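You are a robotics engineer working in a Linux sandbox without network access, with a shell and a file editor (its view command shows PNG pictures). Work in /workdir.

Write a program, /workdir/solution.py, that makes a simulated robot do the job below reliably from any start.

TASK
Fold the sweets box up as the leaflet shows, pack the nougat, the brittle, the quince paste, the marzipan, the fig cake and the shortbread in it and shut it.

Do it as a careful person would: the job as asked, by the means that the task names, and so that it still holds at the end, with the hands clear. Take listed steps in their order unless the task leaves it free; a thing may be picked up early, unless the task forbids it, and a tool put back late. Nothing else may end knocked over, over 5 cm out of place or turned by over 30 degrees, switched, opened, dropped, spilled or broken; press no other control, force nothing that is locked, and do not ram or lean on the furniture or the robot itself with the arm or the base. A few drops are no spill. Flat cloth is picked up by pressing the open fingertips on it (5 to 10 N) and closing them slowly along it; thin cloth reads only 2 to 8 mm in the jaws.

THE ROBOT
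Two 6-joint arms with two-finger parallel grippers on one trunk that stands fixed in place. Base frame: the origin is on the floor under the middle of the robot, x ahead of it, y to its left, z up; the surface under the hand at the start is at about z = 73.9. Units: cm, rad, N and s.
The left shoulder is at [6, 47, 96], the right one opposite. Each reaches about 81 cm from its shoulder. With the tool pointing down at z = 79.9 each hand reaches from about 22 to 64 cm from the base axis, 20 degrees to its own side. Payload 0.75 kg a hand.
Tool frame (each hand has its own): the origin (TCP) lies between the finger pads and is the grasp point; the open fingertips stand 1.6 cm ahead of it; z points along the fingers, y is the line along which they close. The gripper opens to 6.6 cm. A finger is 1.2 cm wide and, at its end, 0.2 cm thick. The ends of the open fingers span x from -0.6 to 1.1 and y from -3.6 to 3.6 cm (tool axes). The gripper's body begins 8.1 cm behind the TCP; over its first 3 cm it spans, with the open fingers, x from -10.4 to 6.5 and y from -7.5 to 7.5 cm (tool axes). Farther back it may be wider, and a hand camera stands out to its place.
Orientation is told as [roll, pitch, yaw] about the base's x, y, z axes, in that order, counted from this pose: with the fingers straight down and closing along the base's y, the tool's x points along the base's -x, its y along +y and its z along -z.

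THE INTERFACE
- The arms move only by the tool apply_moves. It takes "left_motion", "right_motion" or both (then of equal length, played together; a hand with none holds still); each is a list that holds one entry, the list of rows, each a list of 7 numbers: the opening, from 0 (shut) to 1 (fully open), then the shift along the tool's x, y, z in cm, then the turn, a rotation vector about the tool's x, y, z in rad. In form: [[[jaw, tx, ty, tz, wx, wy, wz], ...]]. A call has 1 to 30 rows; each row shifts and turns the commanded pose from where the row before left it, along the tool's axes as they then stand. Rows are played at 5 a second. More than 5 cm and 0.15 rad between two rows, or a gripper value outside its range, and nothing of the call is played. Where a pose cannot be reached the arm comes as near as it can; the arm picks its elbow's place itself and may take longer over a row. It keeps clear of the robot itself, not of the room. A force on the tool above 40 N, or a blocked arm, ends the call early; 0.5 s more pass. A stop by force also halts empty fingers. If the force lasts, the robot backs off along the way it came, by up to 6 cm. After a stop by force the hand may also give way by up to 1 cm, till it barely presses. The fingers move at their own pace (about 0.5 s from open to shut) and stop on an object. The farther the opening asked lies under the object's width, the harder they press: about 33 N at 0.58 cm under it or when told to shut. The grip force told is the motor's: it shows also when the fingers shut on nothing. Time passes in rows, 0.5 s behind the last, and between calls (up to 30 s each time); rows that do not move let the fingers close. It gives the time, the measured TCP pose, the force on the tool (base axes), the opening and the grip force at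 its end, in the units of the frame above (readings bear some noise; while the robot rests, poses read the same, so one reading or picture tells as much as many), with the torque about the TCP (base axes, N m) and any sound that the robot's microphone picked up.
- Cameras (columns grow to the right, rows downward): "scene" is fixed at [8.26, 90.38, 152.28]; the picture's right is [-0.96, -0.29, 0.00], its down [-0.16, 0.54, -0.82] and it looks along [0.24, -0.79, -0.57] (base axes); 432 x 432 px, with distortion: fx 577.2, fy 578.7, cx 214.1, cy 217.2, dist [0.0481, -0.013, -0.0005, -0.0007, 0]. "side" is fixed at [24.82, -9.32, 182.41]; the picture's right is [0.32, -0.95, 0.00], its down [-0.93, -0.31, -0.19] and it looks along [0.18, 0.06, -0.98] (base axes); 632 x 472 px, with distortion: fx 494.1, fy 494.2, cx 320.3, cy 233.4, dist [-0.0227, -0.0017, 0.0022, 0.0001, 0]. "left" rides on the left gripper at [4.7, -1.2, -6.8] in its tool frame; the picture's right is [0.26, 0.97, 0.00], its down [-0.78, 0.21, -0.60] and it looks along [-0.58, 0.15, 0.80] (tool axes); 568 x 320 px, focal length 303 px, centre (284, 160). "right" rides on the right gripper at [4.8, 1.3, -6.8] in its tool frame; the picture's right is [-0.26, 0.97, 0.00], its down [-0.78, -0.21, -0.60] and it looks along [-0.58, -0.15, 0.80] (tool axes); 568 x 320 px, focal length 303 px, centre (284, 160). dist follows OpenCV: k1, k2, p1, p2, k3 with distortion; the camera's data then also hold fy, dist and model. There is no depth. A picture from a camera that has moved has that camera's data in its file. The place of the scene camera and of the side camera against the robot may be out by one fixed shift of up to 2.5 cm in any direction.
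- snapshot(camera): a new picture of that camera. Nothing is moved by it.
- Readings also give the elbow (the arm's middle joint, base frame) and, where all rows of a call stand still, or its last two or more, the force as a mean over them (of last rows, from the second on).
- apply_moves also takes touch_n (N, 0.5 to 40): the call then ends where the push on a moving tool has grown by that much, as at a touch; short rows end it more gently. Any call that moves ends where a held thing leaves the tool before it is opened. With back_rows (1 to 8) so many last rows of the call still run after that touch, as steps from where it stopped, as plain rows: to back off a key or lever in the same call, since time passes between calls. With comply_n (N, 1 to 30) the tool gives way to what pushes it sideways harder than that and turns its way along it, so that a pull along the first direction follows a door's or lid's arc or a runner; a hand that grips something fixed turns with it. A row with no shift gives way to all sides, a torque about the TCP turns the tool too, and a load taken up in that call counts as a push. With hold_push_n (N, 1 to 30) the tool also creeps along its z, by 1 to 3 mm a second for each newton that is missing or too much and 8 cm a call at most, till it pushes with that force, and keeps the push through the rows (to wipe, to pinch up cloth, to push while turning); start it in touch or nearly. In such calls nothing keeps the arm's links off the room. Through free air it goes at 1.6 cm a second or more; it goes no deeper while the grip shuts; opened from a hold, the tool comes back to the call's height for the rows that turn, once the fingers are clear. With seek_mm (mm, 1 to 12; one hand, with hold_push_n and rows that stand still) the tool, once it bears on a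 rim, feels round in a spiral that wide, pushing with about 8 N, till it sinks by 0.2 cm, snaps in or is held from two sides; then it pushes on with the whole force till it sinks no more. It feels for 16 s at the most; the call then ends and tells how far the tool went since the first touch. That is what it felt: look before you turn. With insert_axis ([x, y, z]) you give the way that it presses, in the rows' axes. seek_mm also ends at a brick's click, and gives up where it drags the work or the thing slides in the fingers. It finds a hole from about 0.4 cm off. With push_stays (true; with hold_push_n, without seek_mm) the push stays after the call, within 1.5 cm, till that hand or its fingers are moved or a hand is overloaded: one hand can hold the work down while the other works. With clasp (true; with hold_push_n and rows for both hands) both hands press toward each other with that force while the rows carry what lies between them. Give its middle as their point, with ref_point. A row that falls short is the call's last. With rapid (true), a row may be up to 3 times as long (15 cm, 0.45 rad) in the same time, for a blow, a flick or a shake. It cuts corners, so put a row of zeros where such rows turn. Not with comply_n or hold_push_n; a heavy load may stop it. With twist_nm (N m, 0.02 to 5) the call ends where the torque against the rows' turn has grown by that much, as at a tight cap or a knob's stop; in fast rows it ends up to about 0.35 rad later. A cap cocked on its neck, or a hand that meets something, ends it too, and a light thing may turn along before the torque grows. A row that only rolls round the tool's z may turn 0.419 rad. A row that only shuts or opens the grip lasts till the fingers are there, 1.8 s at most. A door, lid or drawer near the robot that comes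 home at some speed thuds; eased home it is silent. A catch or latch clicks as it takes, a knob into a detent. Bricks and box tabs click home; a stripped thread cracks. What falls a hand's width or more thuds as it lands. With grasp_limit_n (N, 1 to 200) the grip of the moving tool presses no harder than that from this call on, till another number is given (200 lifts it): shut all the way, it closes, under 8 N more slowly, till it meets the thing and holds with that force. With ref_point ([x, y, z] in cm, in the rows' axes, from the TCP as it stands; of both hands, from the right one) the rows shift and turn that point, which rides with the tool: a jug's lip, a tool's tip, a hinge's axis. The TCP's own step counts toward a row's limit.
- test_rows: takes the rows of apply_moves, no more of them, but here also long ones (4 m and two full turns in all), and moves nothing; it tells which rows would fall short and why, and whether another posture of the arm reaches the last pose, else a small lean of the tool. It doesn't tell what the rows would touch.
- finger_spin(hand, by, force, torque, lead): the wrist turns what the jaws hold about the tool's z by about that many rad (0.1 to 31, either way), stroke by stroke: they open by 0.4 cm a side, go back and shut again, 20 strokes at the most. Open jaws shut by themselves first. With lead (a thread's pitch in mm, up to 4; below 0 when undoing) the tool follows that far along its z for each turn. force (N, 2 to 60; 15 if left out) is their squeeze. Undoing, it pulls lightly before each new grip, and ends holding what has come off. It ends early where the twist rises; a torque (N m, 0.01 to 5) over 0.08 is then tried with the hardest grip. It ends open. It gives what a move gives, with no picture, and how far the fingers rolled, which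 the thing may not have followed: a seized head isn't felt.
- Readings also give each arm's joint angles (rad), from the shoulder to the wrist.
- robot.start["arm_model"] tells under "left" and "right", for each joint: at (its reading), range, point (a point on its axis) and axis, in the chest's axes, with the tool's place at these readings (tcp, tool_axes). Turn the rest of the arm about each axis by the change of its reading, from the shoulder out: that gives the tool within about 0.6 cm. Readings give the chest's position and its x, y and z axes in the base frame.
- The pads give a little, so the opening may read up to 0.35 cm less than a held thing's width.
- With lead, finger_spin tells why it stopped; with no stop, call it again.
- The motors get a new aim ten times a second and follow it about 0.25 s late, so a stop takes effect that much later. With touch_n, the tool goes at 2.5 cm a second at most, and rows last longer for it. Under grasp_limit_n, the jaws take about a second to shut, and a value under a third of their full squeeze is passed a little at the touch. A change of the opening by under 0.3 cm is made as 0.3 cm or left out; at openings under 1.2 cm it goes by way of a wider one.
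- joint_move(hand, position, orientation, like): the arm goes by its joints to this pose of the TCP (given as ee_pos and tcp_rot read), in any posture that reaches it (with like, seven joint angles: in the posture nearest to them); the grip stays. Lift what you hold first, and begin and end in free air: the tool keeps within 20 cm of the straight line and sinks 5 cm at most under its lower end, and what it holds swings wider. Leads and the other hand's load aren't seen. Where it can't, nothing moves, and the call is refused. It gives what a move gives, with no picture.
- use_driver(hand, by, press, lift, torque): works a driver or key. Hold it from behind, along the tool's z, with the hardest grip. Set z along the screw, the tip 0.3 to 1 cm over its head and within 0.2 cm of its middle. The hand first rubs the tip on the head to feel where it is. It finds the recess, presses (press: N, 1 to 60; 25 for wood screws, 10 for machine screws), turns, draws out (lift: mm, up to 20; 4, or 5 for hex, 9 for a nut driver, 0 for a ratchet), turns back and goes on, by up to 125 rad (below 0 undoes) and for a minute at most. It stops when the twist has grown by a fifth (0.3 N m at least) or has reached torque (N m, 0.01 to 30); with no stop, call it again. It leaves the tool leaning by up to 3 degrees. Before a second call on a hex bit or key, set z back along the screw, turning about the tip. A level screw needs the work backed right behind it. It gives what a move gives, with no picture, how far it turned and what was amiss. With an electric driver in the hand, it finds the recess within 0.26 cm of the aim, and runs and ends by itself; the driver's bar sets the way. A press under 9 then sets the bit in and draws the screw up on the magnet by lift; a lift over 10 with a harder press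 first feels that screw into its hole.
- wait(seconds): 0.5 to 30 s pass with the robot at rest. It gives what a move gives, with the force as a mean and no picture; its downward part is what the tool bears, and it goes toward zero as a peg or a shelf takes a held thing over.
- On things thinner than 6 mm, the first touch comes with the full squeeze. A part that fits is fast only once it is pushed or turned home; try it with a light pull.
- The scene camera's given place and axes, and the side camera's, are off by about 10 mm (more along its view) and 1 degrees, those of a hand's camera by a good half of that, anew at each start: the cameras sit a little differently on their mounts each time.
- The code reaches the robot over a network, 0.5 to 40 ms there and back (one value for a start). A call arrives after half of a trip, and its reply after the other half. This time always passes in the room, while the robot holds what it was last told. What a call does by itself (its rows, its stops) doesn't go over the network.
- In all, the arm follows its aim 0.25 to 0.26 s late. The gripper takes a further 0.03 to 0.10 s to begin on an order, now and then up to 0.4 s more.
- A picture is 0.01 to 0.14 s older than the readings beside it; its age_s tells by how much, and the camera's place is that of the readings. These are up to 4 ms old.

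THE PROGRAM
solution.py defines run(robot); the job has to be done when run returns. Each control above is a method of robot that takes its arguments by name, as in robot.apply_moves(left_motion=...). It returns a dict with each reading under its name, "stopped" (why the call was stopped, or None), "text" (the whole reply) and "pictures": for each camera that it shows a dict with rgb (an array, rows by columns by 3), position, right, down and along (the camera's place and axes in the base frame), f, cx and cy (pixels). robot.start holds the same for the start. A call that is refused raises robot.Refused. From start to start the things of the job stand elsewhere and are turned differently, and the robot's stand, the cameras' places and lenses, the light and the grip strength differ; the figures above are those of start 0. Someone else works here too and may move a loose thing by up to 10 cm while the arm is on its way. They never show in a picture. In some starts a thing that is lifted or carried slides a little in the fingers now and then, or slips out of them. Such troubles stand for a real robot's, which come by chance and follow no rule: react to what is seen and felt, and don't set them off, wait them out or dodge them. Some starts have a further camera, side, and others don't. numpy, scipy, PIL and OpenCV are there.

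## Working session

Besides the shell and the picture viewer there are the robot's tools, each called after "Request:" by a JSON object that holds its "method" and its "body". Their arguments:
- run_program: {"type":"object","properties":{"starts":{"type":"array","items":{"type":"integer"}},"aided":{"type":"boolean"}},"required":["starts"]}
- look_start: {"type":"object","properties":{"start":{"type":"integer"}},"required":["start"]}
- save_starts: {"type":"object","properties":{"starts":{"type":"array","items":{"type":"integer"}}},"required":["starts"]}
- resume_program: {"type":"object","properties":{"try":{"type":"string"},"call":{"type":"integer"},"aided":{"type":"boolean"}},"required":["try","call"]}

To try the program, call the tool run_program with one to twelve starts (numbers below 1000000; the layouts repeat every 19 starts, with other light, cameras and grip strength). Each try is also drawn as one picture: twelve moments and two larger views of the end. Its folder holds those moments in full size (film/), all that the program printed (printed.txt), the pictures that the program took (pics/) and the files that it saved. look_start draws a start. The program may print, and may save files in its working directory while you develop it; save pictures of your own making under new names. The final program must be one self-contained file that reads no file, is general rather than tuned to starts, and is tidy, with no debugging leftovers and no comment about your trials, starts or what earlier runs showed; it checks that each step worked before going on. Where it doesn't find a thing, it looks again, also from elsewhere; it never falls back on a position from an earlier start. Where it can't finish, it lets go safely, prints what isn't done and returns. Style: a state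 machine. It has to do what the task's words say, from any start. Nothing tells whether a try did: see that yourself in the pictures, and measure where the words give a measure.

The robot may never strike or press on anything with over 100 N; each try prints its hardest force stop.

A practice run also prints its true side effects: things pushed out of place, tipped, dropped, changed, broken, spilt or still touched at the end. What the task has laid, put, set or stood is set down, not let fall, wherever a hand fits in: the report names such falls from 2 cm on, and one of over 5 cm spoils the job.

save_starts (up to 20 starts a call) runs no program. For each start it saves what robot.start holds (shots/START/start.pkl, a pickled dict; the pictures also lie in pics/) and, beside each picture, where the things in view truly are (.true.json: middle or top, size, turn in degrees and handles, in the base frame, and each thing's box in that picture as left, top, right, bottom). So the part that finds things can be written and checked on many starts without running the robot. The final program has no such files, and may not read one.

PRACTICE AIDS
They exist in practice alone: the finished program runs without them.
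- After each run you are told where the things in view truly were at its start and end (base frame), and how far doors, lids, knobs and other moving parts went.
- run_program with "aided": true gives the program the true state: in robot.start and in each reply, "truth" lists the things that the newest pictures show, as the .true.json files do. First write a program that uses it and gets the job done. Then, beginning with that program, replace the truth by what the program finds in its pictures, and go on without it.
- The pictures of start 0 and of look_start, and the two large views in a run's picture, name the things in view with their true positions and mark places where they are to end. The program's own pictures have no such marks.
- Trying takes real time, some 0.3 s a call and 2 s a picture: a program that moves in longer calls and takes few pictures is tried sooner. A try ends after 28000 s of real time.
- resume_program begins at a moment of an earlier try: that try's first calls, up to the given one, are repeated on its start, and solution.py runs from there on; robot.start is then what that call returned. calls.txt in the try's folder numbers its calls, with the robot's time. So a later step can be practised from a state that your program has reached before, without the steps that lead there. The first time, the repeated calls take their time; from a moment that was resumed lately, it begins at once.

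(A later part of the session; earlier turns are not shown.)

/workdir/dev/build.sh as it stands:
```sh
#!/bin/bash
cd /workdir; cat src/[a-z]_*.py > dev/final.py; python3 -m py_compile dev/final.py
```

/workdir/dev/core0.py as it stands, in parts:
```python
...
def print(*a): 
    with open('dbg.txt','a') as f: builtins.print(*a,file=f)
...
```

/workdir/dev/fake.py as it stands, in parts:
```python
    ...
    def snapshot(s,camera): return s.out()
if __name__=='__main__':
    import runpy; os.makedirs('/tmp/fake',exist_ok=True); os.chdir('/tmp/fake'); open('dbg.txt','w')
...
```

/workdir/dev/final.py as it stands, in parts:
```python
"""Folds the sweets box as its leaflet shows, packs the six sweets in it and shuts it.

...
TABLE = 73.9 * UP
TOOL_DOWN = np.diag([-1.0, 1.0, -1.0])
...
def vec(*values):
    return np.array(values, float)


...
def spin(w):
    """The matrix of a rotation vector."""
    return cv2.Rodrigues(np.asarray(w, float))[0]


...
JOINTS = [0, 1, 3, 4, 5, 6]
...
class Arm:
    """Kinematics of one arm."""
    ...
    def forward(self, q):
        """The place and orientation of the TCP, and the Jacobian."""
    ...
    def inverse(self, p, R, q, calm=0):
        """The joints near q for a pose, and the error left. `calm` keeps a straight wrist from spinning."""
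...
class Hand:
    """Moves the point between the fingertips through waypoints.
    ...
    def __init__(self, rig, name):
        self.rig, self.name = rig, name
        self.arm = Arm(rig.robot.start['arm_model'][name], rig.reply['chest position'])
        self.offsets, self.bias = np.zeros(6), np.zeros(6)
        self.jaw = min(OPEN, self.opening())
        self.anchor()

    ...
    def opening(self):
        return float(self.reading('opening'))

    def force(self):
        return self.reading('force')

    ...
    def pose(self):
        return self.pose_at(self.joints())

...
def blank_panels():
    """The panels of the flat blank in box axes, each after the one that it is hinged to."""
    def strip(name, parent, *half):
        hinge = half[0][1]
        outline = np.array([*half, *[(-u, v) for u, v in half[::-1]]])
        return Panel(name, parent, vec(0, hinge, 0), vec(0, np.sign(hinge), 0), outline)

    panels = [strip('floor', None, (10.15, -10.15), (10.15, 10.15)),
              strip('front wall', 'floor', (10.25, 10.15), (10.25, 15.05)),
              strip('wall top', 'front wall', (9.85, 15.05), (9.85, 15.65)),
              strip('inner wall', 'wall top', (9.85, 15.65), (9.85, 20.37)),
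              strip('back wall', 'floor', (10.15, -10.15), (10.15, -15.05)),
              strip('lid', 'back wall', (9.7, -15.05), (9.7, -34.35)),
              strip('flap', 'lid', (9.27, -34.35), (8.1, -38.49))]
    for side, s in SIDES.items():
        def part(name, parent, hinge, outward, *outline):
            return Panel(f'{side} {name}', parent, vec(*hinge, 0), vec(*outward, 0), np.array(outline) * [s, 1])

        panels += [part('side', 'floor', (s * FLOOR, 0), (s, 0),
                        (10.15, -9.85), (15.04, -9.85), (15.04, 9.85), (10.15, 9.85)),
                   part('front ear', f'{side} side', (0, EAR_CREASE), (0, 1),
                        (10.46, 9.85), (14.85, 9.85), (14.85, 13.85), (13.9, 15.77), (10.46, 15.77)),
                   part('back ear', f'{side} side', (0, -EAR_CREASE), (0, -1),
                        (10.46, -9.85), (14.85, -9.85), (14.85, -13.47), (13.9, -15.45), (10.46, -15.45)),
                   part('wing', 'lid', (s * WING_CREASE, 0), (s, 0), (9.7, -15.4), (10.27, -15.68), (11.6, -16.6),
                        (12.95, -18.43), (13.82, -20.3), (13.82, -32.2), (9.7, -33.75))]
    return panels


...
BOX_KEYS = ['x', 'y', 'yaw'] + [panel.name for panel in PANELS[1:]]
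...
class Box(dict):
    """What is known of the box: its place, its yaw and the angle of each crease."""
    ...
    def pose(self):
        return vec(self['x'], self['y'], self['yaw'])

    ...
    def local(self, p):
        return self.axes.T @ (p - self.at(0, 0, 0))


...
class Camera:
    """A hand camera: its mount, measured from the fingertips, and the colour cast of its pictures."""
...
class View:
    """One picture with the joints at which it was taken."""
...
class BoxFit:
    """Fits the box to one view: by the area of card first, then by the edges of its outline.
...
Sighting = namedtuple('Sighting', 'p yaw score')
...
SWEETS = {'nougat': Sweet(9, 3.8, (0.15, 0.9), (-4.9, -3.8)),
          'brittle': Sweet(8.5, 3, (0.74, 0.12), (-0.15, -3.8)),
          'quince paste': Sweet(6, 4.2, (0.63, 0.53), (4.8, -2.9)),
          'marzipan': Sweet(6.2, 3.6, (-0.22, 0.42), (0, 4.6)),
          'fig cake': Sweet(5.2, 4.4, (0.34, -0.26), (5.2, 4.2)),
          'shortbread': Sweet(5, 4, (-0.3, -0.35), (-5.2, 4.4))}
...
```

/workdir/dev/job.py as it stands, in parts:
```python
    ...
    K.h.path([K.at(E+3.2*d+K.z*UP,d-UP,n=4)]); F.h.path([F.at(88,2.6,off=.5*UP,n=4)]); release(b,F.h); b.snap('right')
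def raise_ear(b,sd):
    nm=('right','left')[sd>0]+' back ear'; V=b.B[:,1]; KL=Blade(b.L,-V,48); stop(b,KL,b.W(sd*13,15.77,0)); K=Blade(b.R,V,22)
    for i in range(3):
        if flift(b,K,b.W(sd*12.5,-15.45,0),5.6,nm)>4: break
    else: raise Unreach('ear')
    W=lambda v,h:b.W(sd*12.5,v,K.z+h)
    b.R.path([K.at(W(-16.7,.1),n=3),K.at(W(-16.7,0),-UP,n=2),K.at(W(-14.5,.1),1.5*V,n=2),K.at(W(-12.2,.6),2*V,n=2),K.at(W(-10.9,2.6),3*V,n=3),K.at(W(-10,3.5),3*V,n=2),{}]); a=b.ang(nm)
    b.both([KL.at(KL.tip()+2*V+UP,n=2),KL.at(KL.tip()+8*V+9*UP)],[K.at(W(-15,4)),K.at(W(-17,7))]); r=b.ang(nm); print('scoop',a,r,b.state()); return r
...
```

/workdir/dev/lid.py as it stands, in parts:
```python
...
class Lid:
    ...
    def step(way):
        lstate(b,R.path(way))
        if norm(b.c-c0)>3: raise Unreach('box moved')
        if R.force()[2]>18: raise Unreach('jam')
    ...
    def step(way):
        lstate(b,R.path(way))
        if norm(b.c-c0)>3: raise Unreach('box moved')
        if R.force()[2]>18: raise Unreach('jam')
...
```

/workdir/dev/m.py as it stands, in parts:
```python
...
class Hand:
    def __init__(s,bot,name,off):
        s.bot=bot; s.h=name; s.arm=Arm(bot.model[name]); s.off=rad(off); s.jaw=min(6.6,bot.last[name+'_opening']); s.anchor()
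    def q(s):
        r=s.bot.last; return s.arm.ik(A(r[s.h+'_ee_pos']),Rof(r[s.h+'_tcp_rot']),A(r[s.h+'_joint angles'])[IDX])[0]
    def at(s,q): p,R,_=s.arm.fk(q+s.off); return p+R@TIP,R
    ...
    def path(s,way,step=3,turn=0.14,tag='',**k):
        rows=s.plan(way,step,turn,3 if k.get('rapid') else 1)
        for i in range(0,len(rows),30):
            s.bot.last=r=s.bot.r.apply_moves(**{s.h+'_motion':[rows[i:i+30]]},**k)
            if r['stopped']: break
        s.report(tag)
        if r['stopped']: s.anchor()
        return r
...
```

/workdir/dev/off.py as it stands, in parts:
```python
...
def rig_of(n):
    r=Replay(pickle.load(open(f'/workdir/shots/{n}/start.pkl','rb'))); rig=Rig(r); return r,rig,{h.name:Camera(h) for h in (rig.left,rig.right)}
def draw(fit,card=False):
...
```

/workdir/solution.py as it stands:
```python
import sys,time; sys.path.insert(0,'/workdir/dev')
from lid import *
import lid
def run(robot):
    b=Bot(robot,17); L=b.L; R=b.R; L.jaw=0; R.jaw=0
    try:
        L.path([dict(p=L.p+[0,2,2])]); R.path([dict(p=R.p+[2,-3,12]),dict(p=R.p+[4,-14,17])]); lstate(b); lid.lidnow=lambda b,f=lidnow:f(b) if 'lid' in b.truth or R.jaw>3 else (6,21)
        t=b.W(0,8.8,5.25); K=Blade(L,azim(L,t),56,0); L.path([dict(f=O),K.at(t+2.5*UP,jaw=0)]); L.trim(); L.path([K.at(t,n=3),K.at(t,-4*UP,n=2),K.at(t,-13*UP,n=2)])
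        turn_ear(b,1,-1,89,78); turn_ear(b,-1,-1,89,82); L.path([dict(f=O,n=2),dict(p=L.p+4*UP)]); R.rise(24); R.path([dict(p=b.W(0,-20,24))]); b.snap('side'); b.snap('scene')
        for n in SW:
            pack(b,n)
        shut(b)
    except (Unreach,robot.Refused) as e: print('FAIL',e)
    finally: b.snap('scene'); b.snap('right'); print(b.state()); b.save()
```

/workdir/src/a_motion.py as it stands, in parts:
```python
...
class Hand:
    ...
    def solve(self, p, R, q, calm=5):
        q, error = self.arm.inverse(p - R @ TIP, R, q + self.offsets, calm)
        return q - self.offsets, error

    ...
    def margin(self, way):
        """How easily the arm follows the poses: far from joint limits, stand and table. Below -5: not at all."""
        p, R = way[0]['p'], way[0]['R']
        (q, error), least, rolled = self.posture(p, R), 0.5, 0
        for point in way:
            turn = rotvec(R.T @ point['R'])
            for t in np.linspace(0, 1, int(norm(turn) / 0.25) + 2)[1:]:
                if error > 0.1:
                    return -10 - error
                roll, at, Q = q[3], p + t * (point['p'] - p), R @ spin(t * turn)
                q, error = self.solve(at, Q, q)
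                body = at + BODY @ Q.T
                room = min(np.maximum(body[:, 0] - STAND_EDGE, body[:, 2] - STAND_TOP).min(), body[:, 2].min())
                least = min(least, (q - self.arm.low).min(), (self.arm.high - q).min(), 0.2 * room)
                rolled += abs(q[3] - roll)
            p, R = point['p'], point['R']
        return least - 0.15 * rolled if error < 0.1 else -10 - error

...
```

View /workdir/view/a.png

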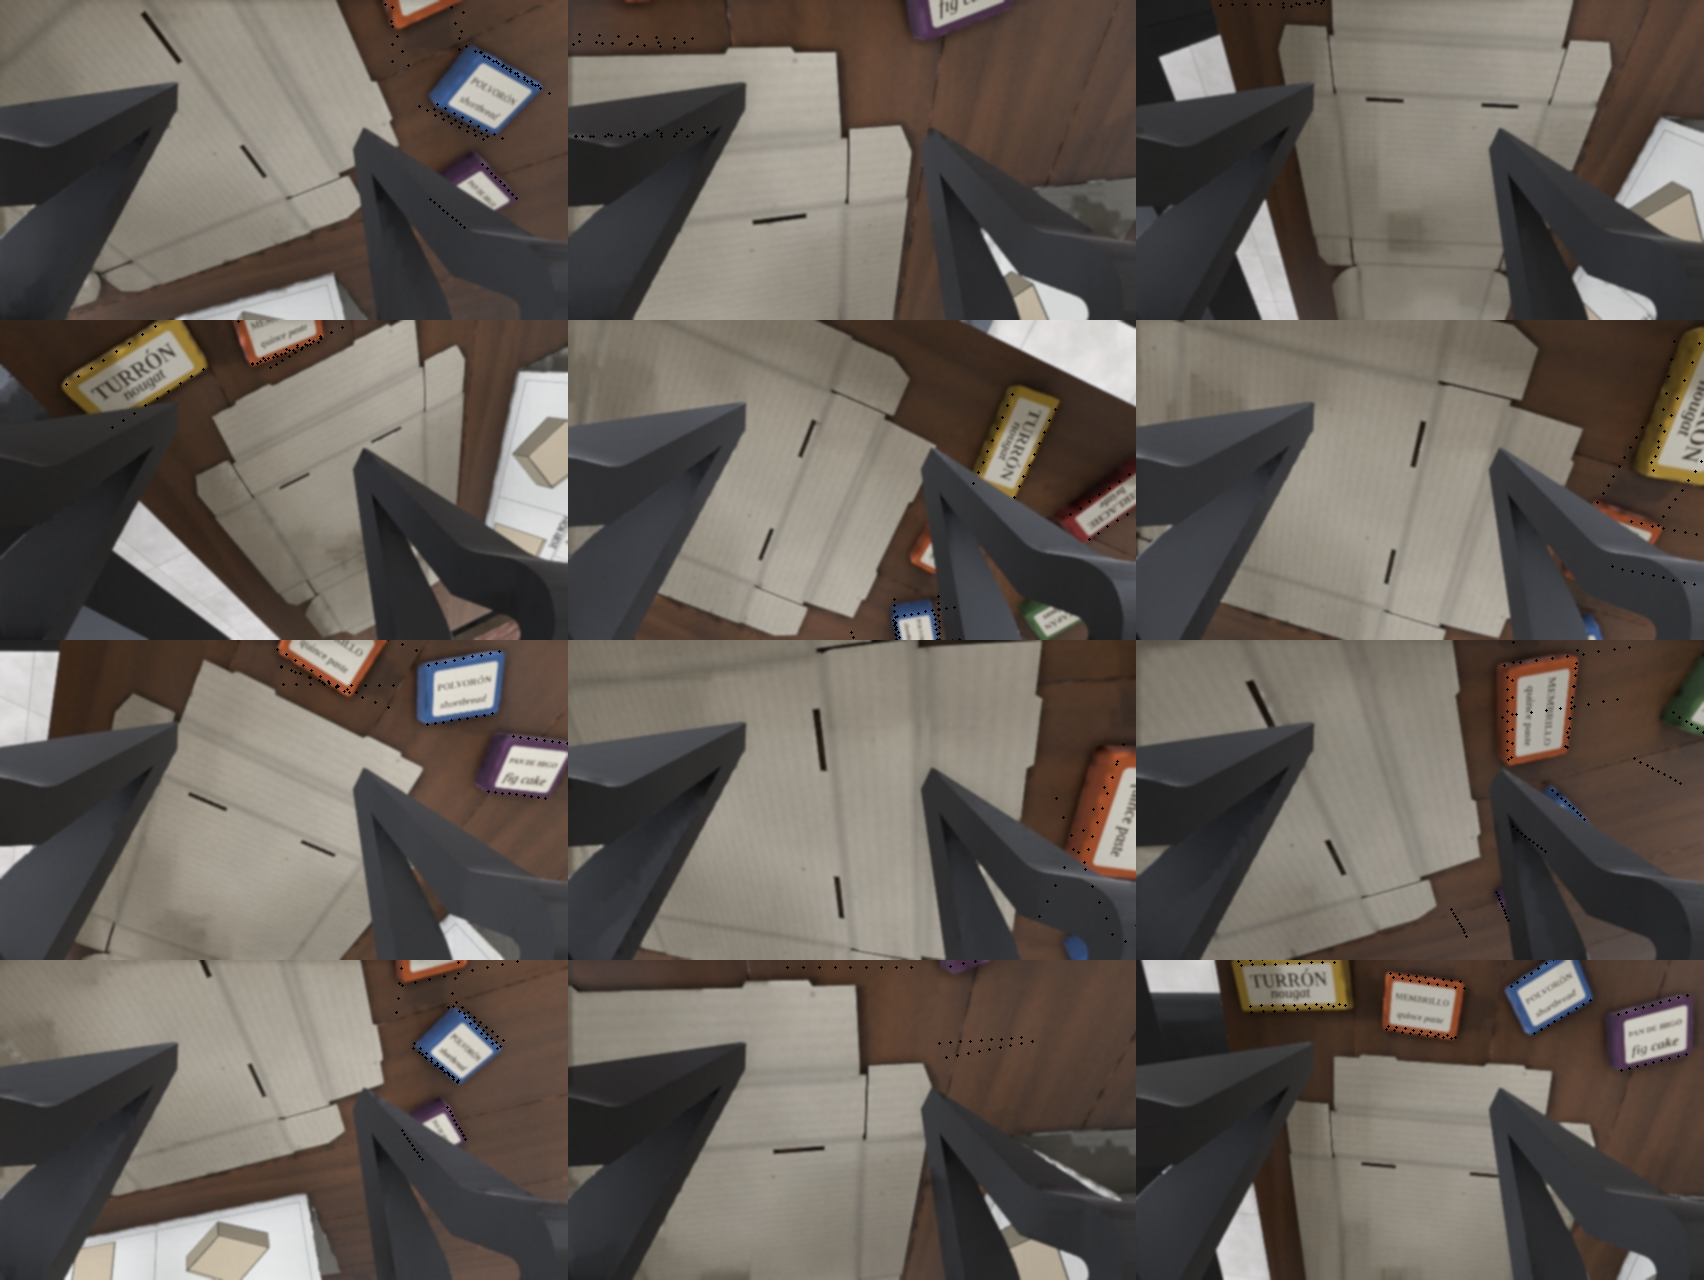

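```bash
cd /workdir; cat > dev/harness.py <<'E'


# ---- development harness (not part of the final program)
import pickle, time, os, traceback
RESUME = None
STOP = None
np.set_printoptions(precision=2, suppress=True, linewidth=220, legacy='1.25')
def dbg(*a):
    with open('dbg.txt', 'a') as f: print(*a, file=f)
TRUE = {'near': 'right', 'far': 'left'}
def true_name(k):
    w = k.split(); n = ' '.join(TRUE.get(x, x) for x in w)
    return 'lid flap' if k == 'flap' else n.replace('wing', 'lid wing')
def short(k): return ''.join(w[0] for w in k.split())
class Spy:
    def __init__(s, robot, start): s.r, s.start, s.Refused, s.n, s.job, s.truth, s.pics = robot, start, robot.Refused, 0, None, {}, 0
    def __getattr__(s, control):
        def call(**k):
            s.n += 1
            try: r = getattr(s.r, control)(**k)
            except s.Refused as e: dbg(s.n, control, 'REFUSED', e); raise
            fr = [f.name for f in traceback.extract_stack()[:-1] if f.name not in ('call', 'play', 'move', 'step', 'run', '<module>', '<listcomp>', '<lambda>')][-2:]
            if control == 'snapshot':
                s.truth = {t['name'].replace('sweets box ', ''): t for t in r.get('truth', [])}; s.pics += 1
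                pickle.dump(dict(cam=k['camera'], pic=r['pictures'][k['camera']], read={a: b for a, b in r.items() if a not in ('pictures', 'text', 'truth')}, truth=s.truth), open(f'snaps/{s.n}.pkl', 'wb'))
            elif s.job:
                s.job.rig.reply.update(r); out = []
                for h in (s.job.left, s.job.right):
                    if h.name + '_motion' in k or k.get('hand') == h.name:
                        p, R = h.pose(); e = '' if 'hand' in k else f'e{(p - h.p).round(1)}'
                        out.append(f"{h.name[0]}{s.job.box.local(p).round(1)}{e} F{h.force().round().astype(int)} j{h.opening()}")
                dbg(s.n, f"{r['time_s']:.0f}s", '.'.join(fr), *out, r['stopped'] or '', *[l for l in r['text'].splitlines() if l.startswith('heard')])
            return r
        return call
def true_state(T):
    b = T.get('sweets box'); out = f"{b['centre'][:2]} {(b['yaw']) % 360 - 180:.1f} t{b.get('tilt')}" if b else ''
    return out + ' ' + ' '.join(f"{short(k)}={T[true_name(k)]['now']:.0f}" for k in BOX_KEYS[3:] if abs(T.get(true_name(k), {}).get('now', 0)) > 1)
HAND = ('offsets', 'bias', 'jaw', 'q', 'sent', 'slack', 'f', 'm', 'p', 'R')
def run(robot):
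    os.makedirs('snaps', exist_ok=True); os.makedirs('states', exist_ok=True); t0 = time.time()
    saved = RESUME and pickle.load(open('/workdir/runs/%s/states/%d.pkl' % RESUME, 'rb'))
    spy = Spy(robot, dict(robot.start, **({**saved['reply'], 'arm_model': saved['model']} if saved else {})))
    job = spy.job = Job(spy)
    if saved:
        spy.n = RESUME[1]; job.box = Box(**saved['box']); job.index, job.failures, job.held_down, job.rig.heard = saved['rest']
        job.index = job.states.index(saved['state']) if saved['state'] in job.states else job.index
        job.sweets = {k: Sighting(*v) for k, v in saved['sweets'].items()}
        for h in (job.left, job.right):
            vars(h).update(saved[h.name]); c = job.cameras[h.name] = Camera.__new__(Camera); vars(c).update(saved['cam' + h.name], hand=h)
    edges = BoxFit.by_edges
    def by_edges(fit, *a):
        edges(fit, *a)
        if fit.keys: dbg(f"   fit {spy.n} q{fit.quality:.2f} n{fit.matched}", *[f'{short(k)}={v:.1f}' for k, v in fit.values().items()], '| TRUE', true_state(spy.truth))
        return fit
    BoxFit.by_edges = by_edges
    G = Job.step.__globals__; finder, cal = G['find_sweet'], G['calibrate']
    def find(view, sweet, *a):
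        f = finder(view, sweet, *a); n = [k for k, v in SWEETS.items() if v is sweet][0]; t = spy.truth.get(n)
        dbg(f'   sweet {spy.n} {n} {f.p.round(1)} {f.yaw:.0f} s{f.score:.2f}', *(['err', (f.p - t['centre'])[:2].round(1), round((f.yaw - t['yaw'] + 90) % 180 - 90), 'tilt', t.get('tilt')] if t else []))
        return f
    def calib(views, box):
        r = cal(views, box); dbg('   calibrated', r, len(views), box.pose, '| TRUE', true_state(spy.truth), *[np.degrees(h.offsets).round(1) for h in (job.left, job.right)]); return r
    G['find_sweet'], G['calibrate'] = find, calib
    G['print'] = lambda *a: (dbg('!!!', *a), __import__('builtins').print(*[str(x)[:130] for x in a]))
    try:
        while True:
            state = job.states[job.index]
            d = dict(model=spy.start['arm_model'], reply={k: v for k, v in job.rig.reply.items() if k not in ('pictures', 'truth')}, box=dict(job.box), state=state,
                     rest=(job.index, job.failures, job.held_down, job.rig.heard), sweets={k: tuple(v) for k, v in job.sweets.items()})
            for h in (job.left, job.right):
                d[h.name] = {k: getattr(h, k) for k in HAND}
                if h.name in job.cameras: d['cam' + h.name] = {k: v for k, v in vars(job.cameras[h.name]).items() if k != 'hand'}
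            pickle.dump(d, open(f'states/{spy.n}.pkl', 'wb'))
            dbg(f"=== {state} call {spy.n} sim {job.rig.reply['time_s']:.0f} real {time.time() - t0:.0f} at {time.strftime('%H:%M:%S')} pics {spy.pics}")
            if STOP and state[:len(STOP)] == STOP or sum(job.failures.values()) >= MAXFAIL or not job.step(): break
    finally:
        dbg(f"=== end call {spy.n} sim {job.rig.reply['time_s']:.0f} real {time.time() - t0:.0f} at {time.strftime('%H:%M:%S')}")
MAXFAIL = 99
E
cat > dev/stage.sh <<'E'
#!/bin/bash
# usage: dev/stage.sh "RESUME=('091_start3',120); STOP=('curl',); MAXFAIL=2"
cd /workdir; dev/build.sh && (cat dev/final.py dev/harness.py; echo "$1") > solution.py && python3 -m py_compile solution.py
E
chmod +x dev/stage.sh
cat > dev/dry.py <<'E'
"""Kinematic dry run of dev/final.py: python3 dev/dry.py [starts] ; looks return the expected state plus a small error"""
import sys,pickle,json,time; sys.path.insert(0,'/workdir/dev')
import final
from final import *
np.set_printoptions(precision=2,suppress=True,linewidth=200,legacy='1.25')
class Fake:
    class Refused(Exception): pass
    def __init__(s,n):
        s.start=pickle.load(open(f'/workdir/shots/{n}/start.pkl','rb')); s.r=dict(s.start); s.calls=0; s.pics=0; s.width=.19
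        s.arm={h:Arm(s.start['arm_model'][h],s.start['chest position']) for h in('left','right')}; s.q={h:np.array(s.r[h+'_joint angles'])[JOINTS] for h in s.arm}
    def out(s):
        s.calls+=1
        for h,a in s.arm.items():
            p,R,_=a.forward(s.q[h]); s.r[h+'_ee_pos']=list(p+TABLE); s.r[h+'_tcp_rot']=list(Rotation.from_matrix(R@TOOL_DOWN).as_euler('xyz')); s.r[h+'_joint angles']=list(np.insert(s.q[h],2,0))
        return dict(s.r,stopped=None,text='heard: click')
    def apply_moves(s,left_motion=None,right_motion=None,**k):
        for h,mo in(('left',left_motion),('right',right_motion)):
            if not mo: continue
            assert 1<=len(mo[0])<=30; json.dumps(mo); p,R,_=s.arm[h].forward(s.q[h])
            for r in mo[0]: p=p+R@r[1:4]; R=R@spin(r[4:]); s.q[h],e=s.arm[h].inverse(p,R,s.q[h]); s.r[h+'_opening']=round(max(s.width,r[0]*6.6),2)
        s.r['time_s']+=.5+.2*len((left_motion or right_motion)[0]); return s.out()
    def joint_move(s,hand,position,orientation,like): s.q[hand]=np.array(like)[JOINTS]; s.r['time_s']+=2; return s.out()
    def wait(s,seconds): s.r['time_s']+=seconds; return s.out()
    def snapshot(s,camera): s.pics+=1; return s.out()
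def truth(n):
    T={}
    for c in('scene','side','left','right'):
        try: d=json.load(open(f'/workdir/shots/{n}/pics/000_{c}.true.json'))
        except FileNotFoundError: continue
        for t in (d['things'] if isinstance(d,dict) else d): T[t['name']]=t
    return T
def dry(n,noise=1,verbose=False,psi=None):
    f=Fake(n); job=Job(f); T=truth(n); rnd=np.random.default_rng(n); b=T['sweets box']; P=[*b['centre'][:2],b['yaw']%360-180]
    class Fit:
        quality=1
        def __init__(s,view,box,spreads): s.box=box; s.first=spreads['x']==7
        def by_area(s,c=0): return s
        def by_edges(s): return s
        def values(s):
            if s.first: return dict(zip(BOX_KEYS,P))
            st=job.states[job.index]; v={}
            if st[0] in('place','shift','crease') and getattr(job,'noised',None)!=tuple(s.box.pose): v=dict(zip(BOX_KEYS,s.box.pose+noise*rnd.uniform(-1,1,3)*[.8,.8,3])); job.noised=tuple(v.values())
            if st[0]=='raise_ear' and s.box[st[1]+' back ear']==40: v[st[1]+' back ear']=52
            if st[0]=='tip' and psi: v['back wall'],v['lid']=psi
            return v
    final.BoxFit=Fit; final.calibrate=lambda v,b:[5,5]; Camera.learn_card=Camera.learn_mount=lambda *a:None; View.__init__=View.refresh=lambda *a:None; Hand.trim=lambda *a:None
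    def find(view,sw,c,half):
        nm=[k for k,v in SWEETS.items() if v is sw][0]; t=T[nm]
        if half==3: f.width=.19; return Sighting(c,0,1)
        return Sighting(vec(*t['centre'][:2],0),t['yaw'],1)
    final.find_sweet=find; g=Job.grasp_for
    def grasp(s,*a): R,w=g(s,*a); f.width=w; return R,w
    job.grasp_for=lambda *a:grasp(job,*a); final.print=lambda *a:print('  ',n,*a)
    while True:
        st=job.states[job.index]; t=f.r['time_s']; k=f.pics; c=time.process_time(); ok=job.step()
        if verbose: print(st,round(f.r['time_s']-t),'s',f.pics-k,'pics',round(time.process_time()-c,1),'cpu')
        if not ok: break
        if job.failures[st]: job.index=job.states.index(st)+1; job.failures.clear()
        if job.index>=len(job.states): break
    print(n,np.round(P),'sim',round(f.r['time_s']),'calls',f.calls,'pics',f.pics); return job
if __name__=='__main__':
    for n in map(int,sys.argv[1:]): dry(n,verbose=len(sys.argv)==2)
E
ls shots/3/pics; python3 dev/dry.py 17
```

```text
000_left.json
000_left.png
000_left.true.json
000_right.json
000_right.png
000_right.true.json
000_scene.json
000_scene.png
000_scene.true.json
000_side.json
000_side.png
000_side.true.json
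('survey',) 31 s 14 pics 0.1 cpu
('place',) 17 s 1 pics 0.2 cpu
('raise_ear', 'near') 28 s 3 pics 0.2 cpu
('fold_side', 'near') 24 s 1 pics 0.2 cpu
('turn_ear', 'near', 'back') 20 s 0 pics 0.2 cpu
('turn_ear', 'near', 'front') 16 s 0 pics 0.1 cpu
('shift', 'near', (35.5, -25.5, 15)) 17 s 2 pics 0.1 cpu
('raise_ear', 'far') 52 s 3 pics 0.4 cpu
('fold_side', 'far') 24 s 1 pics 0.2 cpu
('turn_ear', 'far', 'back') 19 s 0 pics 0.2 cpu
('turn_ear', 'far', 'front') 16 s 0 pics 0.2 cpu
('shift', 'far', (38, -25, 0)) 17 s 2 pics 0.1 cpu
('tip',) 19 s 1 pics 0.2 cpu
('curl',) 35 s 2 pics 0.2 cpu
   17 ('crease',): the right hand cannot reach [38. -6. 14.]
('crease',) 4 s 0 pics 0.1 cpu
   17 ('roll_in',): the left hand cannot reach [ 35.  -16.1   5.1]
('roll_in',) 16 s 0 pics 0.1 cpu
('click',) 14 s 0 pics 0.1 cpu
('shift', 'far', (33, -14.5, 14)) 16 s 2 pics 0.1 cpu
('lift_wing', -1) 25 s 2 pics 0.3 cpu
('lift_wing', 1) 19 s 1 pics 0.3 cpu
('press_part', 0) 23 s 1 pics 0.2 cpu
('press_part', 1) 22 s 1 pics 0.2 cpu
('press_part', -1) 22 s 1 pics 0.2 cpu
('lid_up',) 23 s 2 pics 0.2 cpu
('pack', 'nougat') 21 s 5 pics 0.3 cpu
('pack', 'brittle') 14 s 3 pics 0.2 cpu
   17 ('pack', 'quince paste'): the left hand cannot reach [32.   4.9  4.5]
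('pack', 'quince paste') 11 s 2 pics 0.1 cpu
('pack', 'marzipan') 14 s 3 pics 0.1 cpu
('pack', 'fig cake') 14 s 3 pics 0.2 cpu
('pack', 'shortbread') 15 s 3 pics 0.1 cpu
('shut',) 38 s 2 pics 0.3 cpu
('check',) 4 s 1 pics 0.0 cpu
17 [ 41. -15.   1.] sim 651 calls 414 pics 62
```

```bash
cd /workdir; python3 - <<'E'
s=open('src/a_motion.py').read()
s=s.replace('''                if error > 0.1:
                    vars(self).update(before)''','''                if error > 0.1:
                    q, error = self.solve(self.p + t * (p - self.p), Q, q, 0)
                if error > 0.1:
                    vars(self).update(before)''')
open('src/a_motion.py','w').write(s)
s=open('src/d_job.py').read()
s=s.replace("4.5, 14, 6.5)","4.5, 8, 6.5)")
open('src/d_job.py','w').write(s)
E
dev/build.sh; (python3 dev/dry.py 0 1 2 3 4 5 6 7 8 9 > /tmp/a.txt &  python3 dev/dry.py 10 11 12 13 14 15 16 17 18 > /tmp/b.txt; wait); cat /tmp/a.txt /tmp/b.txt | cut -c1-130
```

```text
   0 ('crease',): the right hand cannot reach [38.  -6.   9.6]
   0 ('roll_in',): the left hand cannot reach [ 35.  -16.1   5.1]
0 [ 50. -20.   0.] sim 655 calls 413 pics 62
   1 ('crease',): the right hand cannot reach [38.  -6.   9.6]
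   1 ('roll_in',): the left hand cannot reach [ 35.  -16.1   5.1]
1 [ 41. -17.  -4.] sim 656 calls 415 pics 63
   2 ('crease',): the right hand cannot reach [38.  -6.   9.6]
   2 ('roll_in',): the left hand cannot reach [ 35.  -16.1   5.1]
2 [ 40. -20.   6.] sim 656 calls 415 pics 63
   3 ('crease',): the right hand cannot reach [38.  -6.   9.6]
   3 ('roll_in',): the left hand cannot reach [ 35.  -16.1   5.1]
   3 ('pack', 'nougat'): the left hand cannot reach [ 29.2 -19.3   6.7]
3 [ 37. -13.   0.] sim 653 calls 414 pics 62
   4 ('crease',): the right hand cannot reach [38.  -6.   9.6]
   4 ('roll_in',): the left hand cannot reach [ 35.  -16.1   5.1]
4 [ 41. -21.  14.] sim 653 calls 413 pics 62
   5 ('crease',): the right hand cannot reach [38.  -6.   9.6]
   5 ('roll_in',): the left hand cannot reach [ 35.  -16.1   5.1]
5 [ 47. -24. -21.] sim 655 calls 414 pics 63
   6 ('crease',): the right hand cannot reach [38.  -6.   9.6]
   6 ('roll_in',): the left hand cannot reach [ 35.  -16.1   5.1]
   6 ('pack', 'nougat'): the left hand cannot reach [ 28.5 -18.7   6.8]
6 [ 42. -18.  24.] sim 650 calls 412 pics 61
   7 ('crease',): the right hand cannot reach [38.  -6.   9.6]
   7 ('roll_in',): the left hand cannot reach [ 35.  -16.1   5.1]
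7 [ 38. -21. -27.] sim 656 calls 415 pics 63
   8 ('crease',): the right hand cannot reach [38.  -6.   9.6]
   8 ('roll_in',): the left hand cannot reach [ 35.  -16.1   5.1]
   8 ('pack', 'nougat'): the left hand cannot reach [ 28.8 -20.    7.1]
8 [ 38. -15. -24.] sim 654 calls 414 pics 62
   9 ('crease',): the right hand cannot reach [38.  -6.   9.6]
   9 ('roll_in',): the left hand cannot reach [ 35.  -16.1   5.1]
9 [ 41. -16.  32.] sim 654 calls 413 pics 62
   10 ('crease',): the right hand cannot reach [38.  -6.   9.6]
   10 ('roll_in',): the left hand cannot reach [ 35.  -16.1   5.1]
   10 ('pack', 'nougat'): the left hand cannot reach [ 29.5 -19.1   6.8]
10 [ 39. -22. -14.] sim 652 calls 414 pics 62
   11 ('crease',): the right hand cannot reach [38.  -6.   9.6]
   11 ('roll_in',): the left hand cannot reach [ 35.  -16.1   5.1]
   11 ('pack', 'brittle'): the left hand cannot reach [29.4  2.7  4.5]
   11 ('pack', 'quince paste'): the left hand cannot reach [34.3  3.7  4.5]
11 [ 43. -22. -13.] sim 649 calls 413 pics 61
   12 ('crease',): the right hand cannot reach [38.  -6.   9.6]
   12 ('roll_in',): the left hand cannot reach [ 35.  -16.1   5.1]
12 [ 35. -22. -12.] sim 657 calls 415 pics 63
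   13 ('crease',): the right hand cannot reach [38.  -6.   9.6]
   13 ('roll_in',): the left hand cannot reach [ 35.  -16.1   5.1]
   13 ('pack', 'nougat'): the left hand cannot reach [ 28.7 -19.6   6.7]
13 [ 46. -22.   2.] sim 650 calls 412 pics 61
   14 ('crease',): the right hand cannot reach [38.  -6.   9.6]
   14 ('roll_in',): the left hand cannot reach [ 35.  -16.1   5.1]
14 [ 40. -16.   3.] sim 656 calls 415 pics 63
   15 ('crease',): the right hand cannot reach [38.  -6.   9.6]
   15 ('roll_in',): the left hand cannot reach [ 35.  -16.1   5.1]
15 [ 40. -14. -11.] sim 656 calls 415 pics 63
   16 ('crease',): the right hand cannot reach [38.  -6.   9.6]
   16 ('roll_in',): the left hand cannot reach [ 35.  -16.1   5.1]
16 [ 38. -20.  26.] sim 654 calls 413 pics 62
   17 ('crease',): the right hand cannot reach [38.  -6.   9.6]
   17 ('roll_in',): the left hand cannot reach [ 35.  -16.1   5.1]
17 [ 41. -15.   1.] sim 655 calls 415 pics 63
   18 ('crease',): the right hand cannot reach [38.  -6.   9.6]
   18 ('roll_in',): the left hand cannot reach [ 35.  -16.1   5.1]
   18 ('pack', 'nougat'): the left hand cannot reach [ 30.  -18.9   6.8]
18 [ 47. -15.   5.] sim 650 calls 412 pics 61
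```

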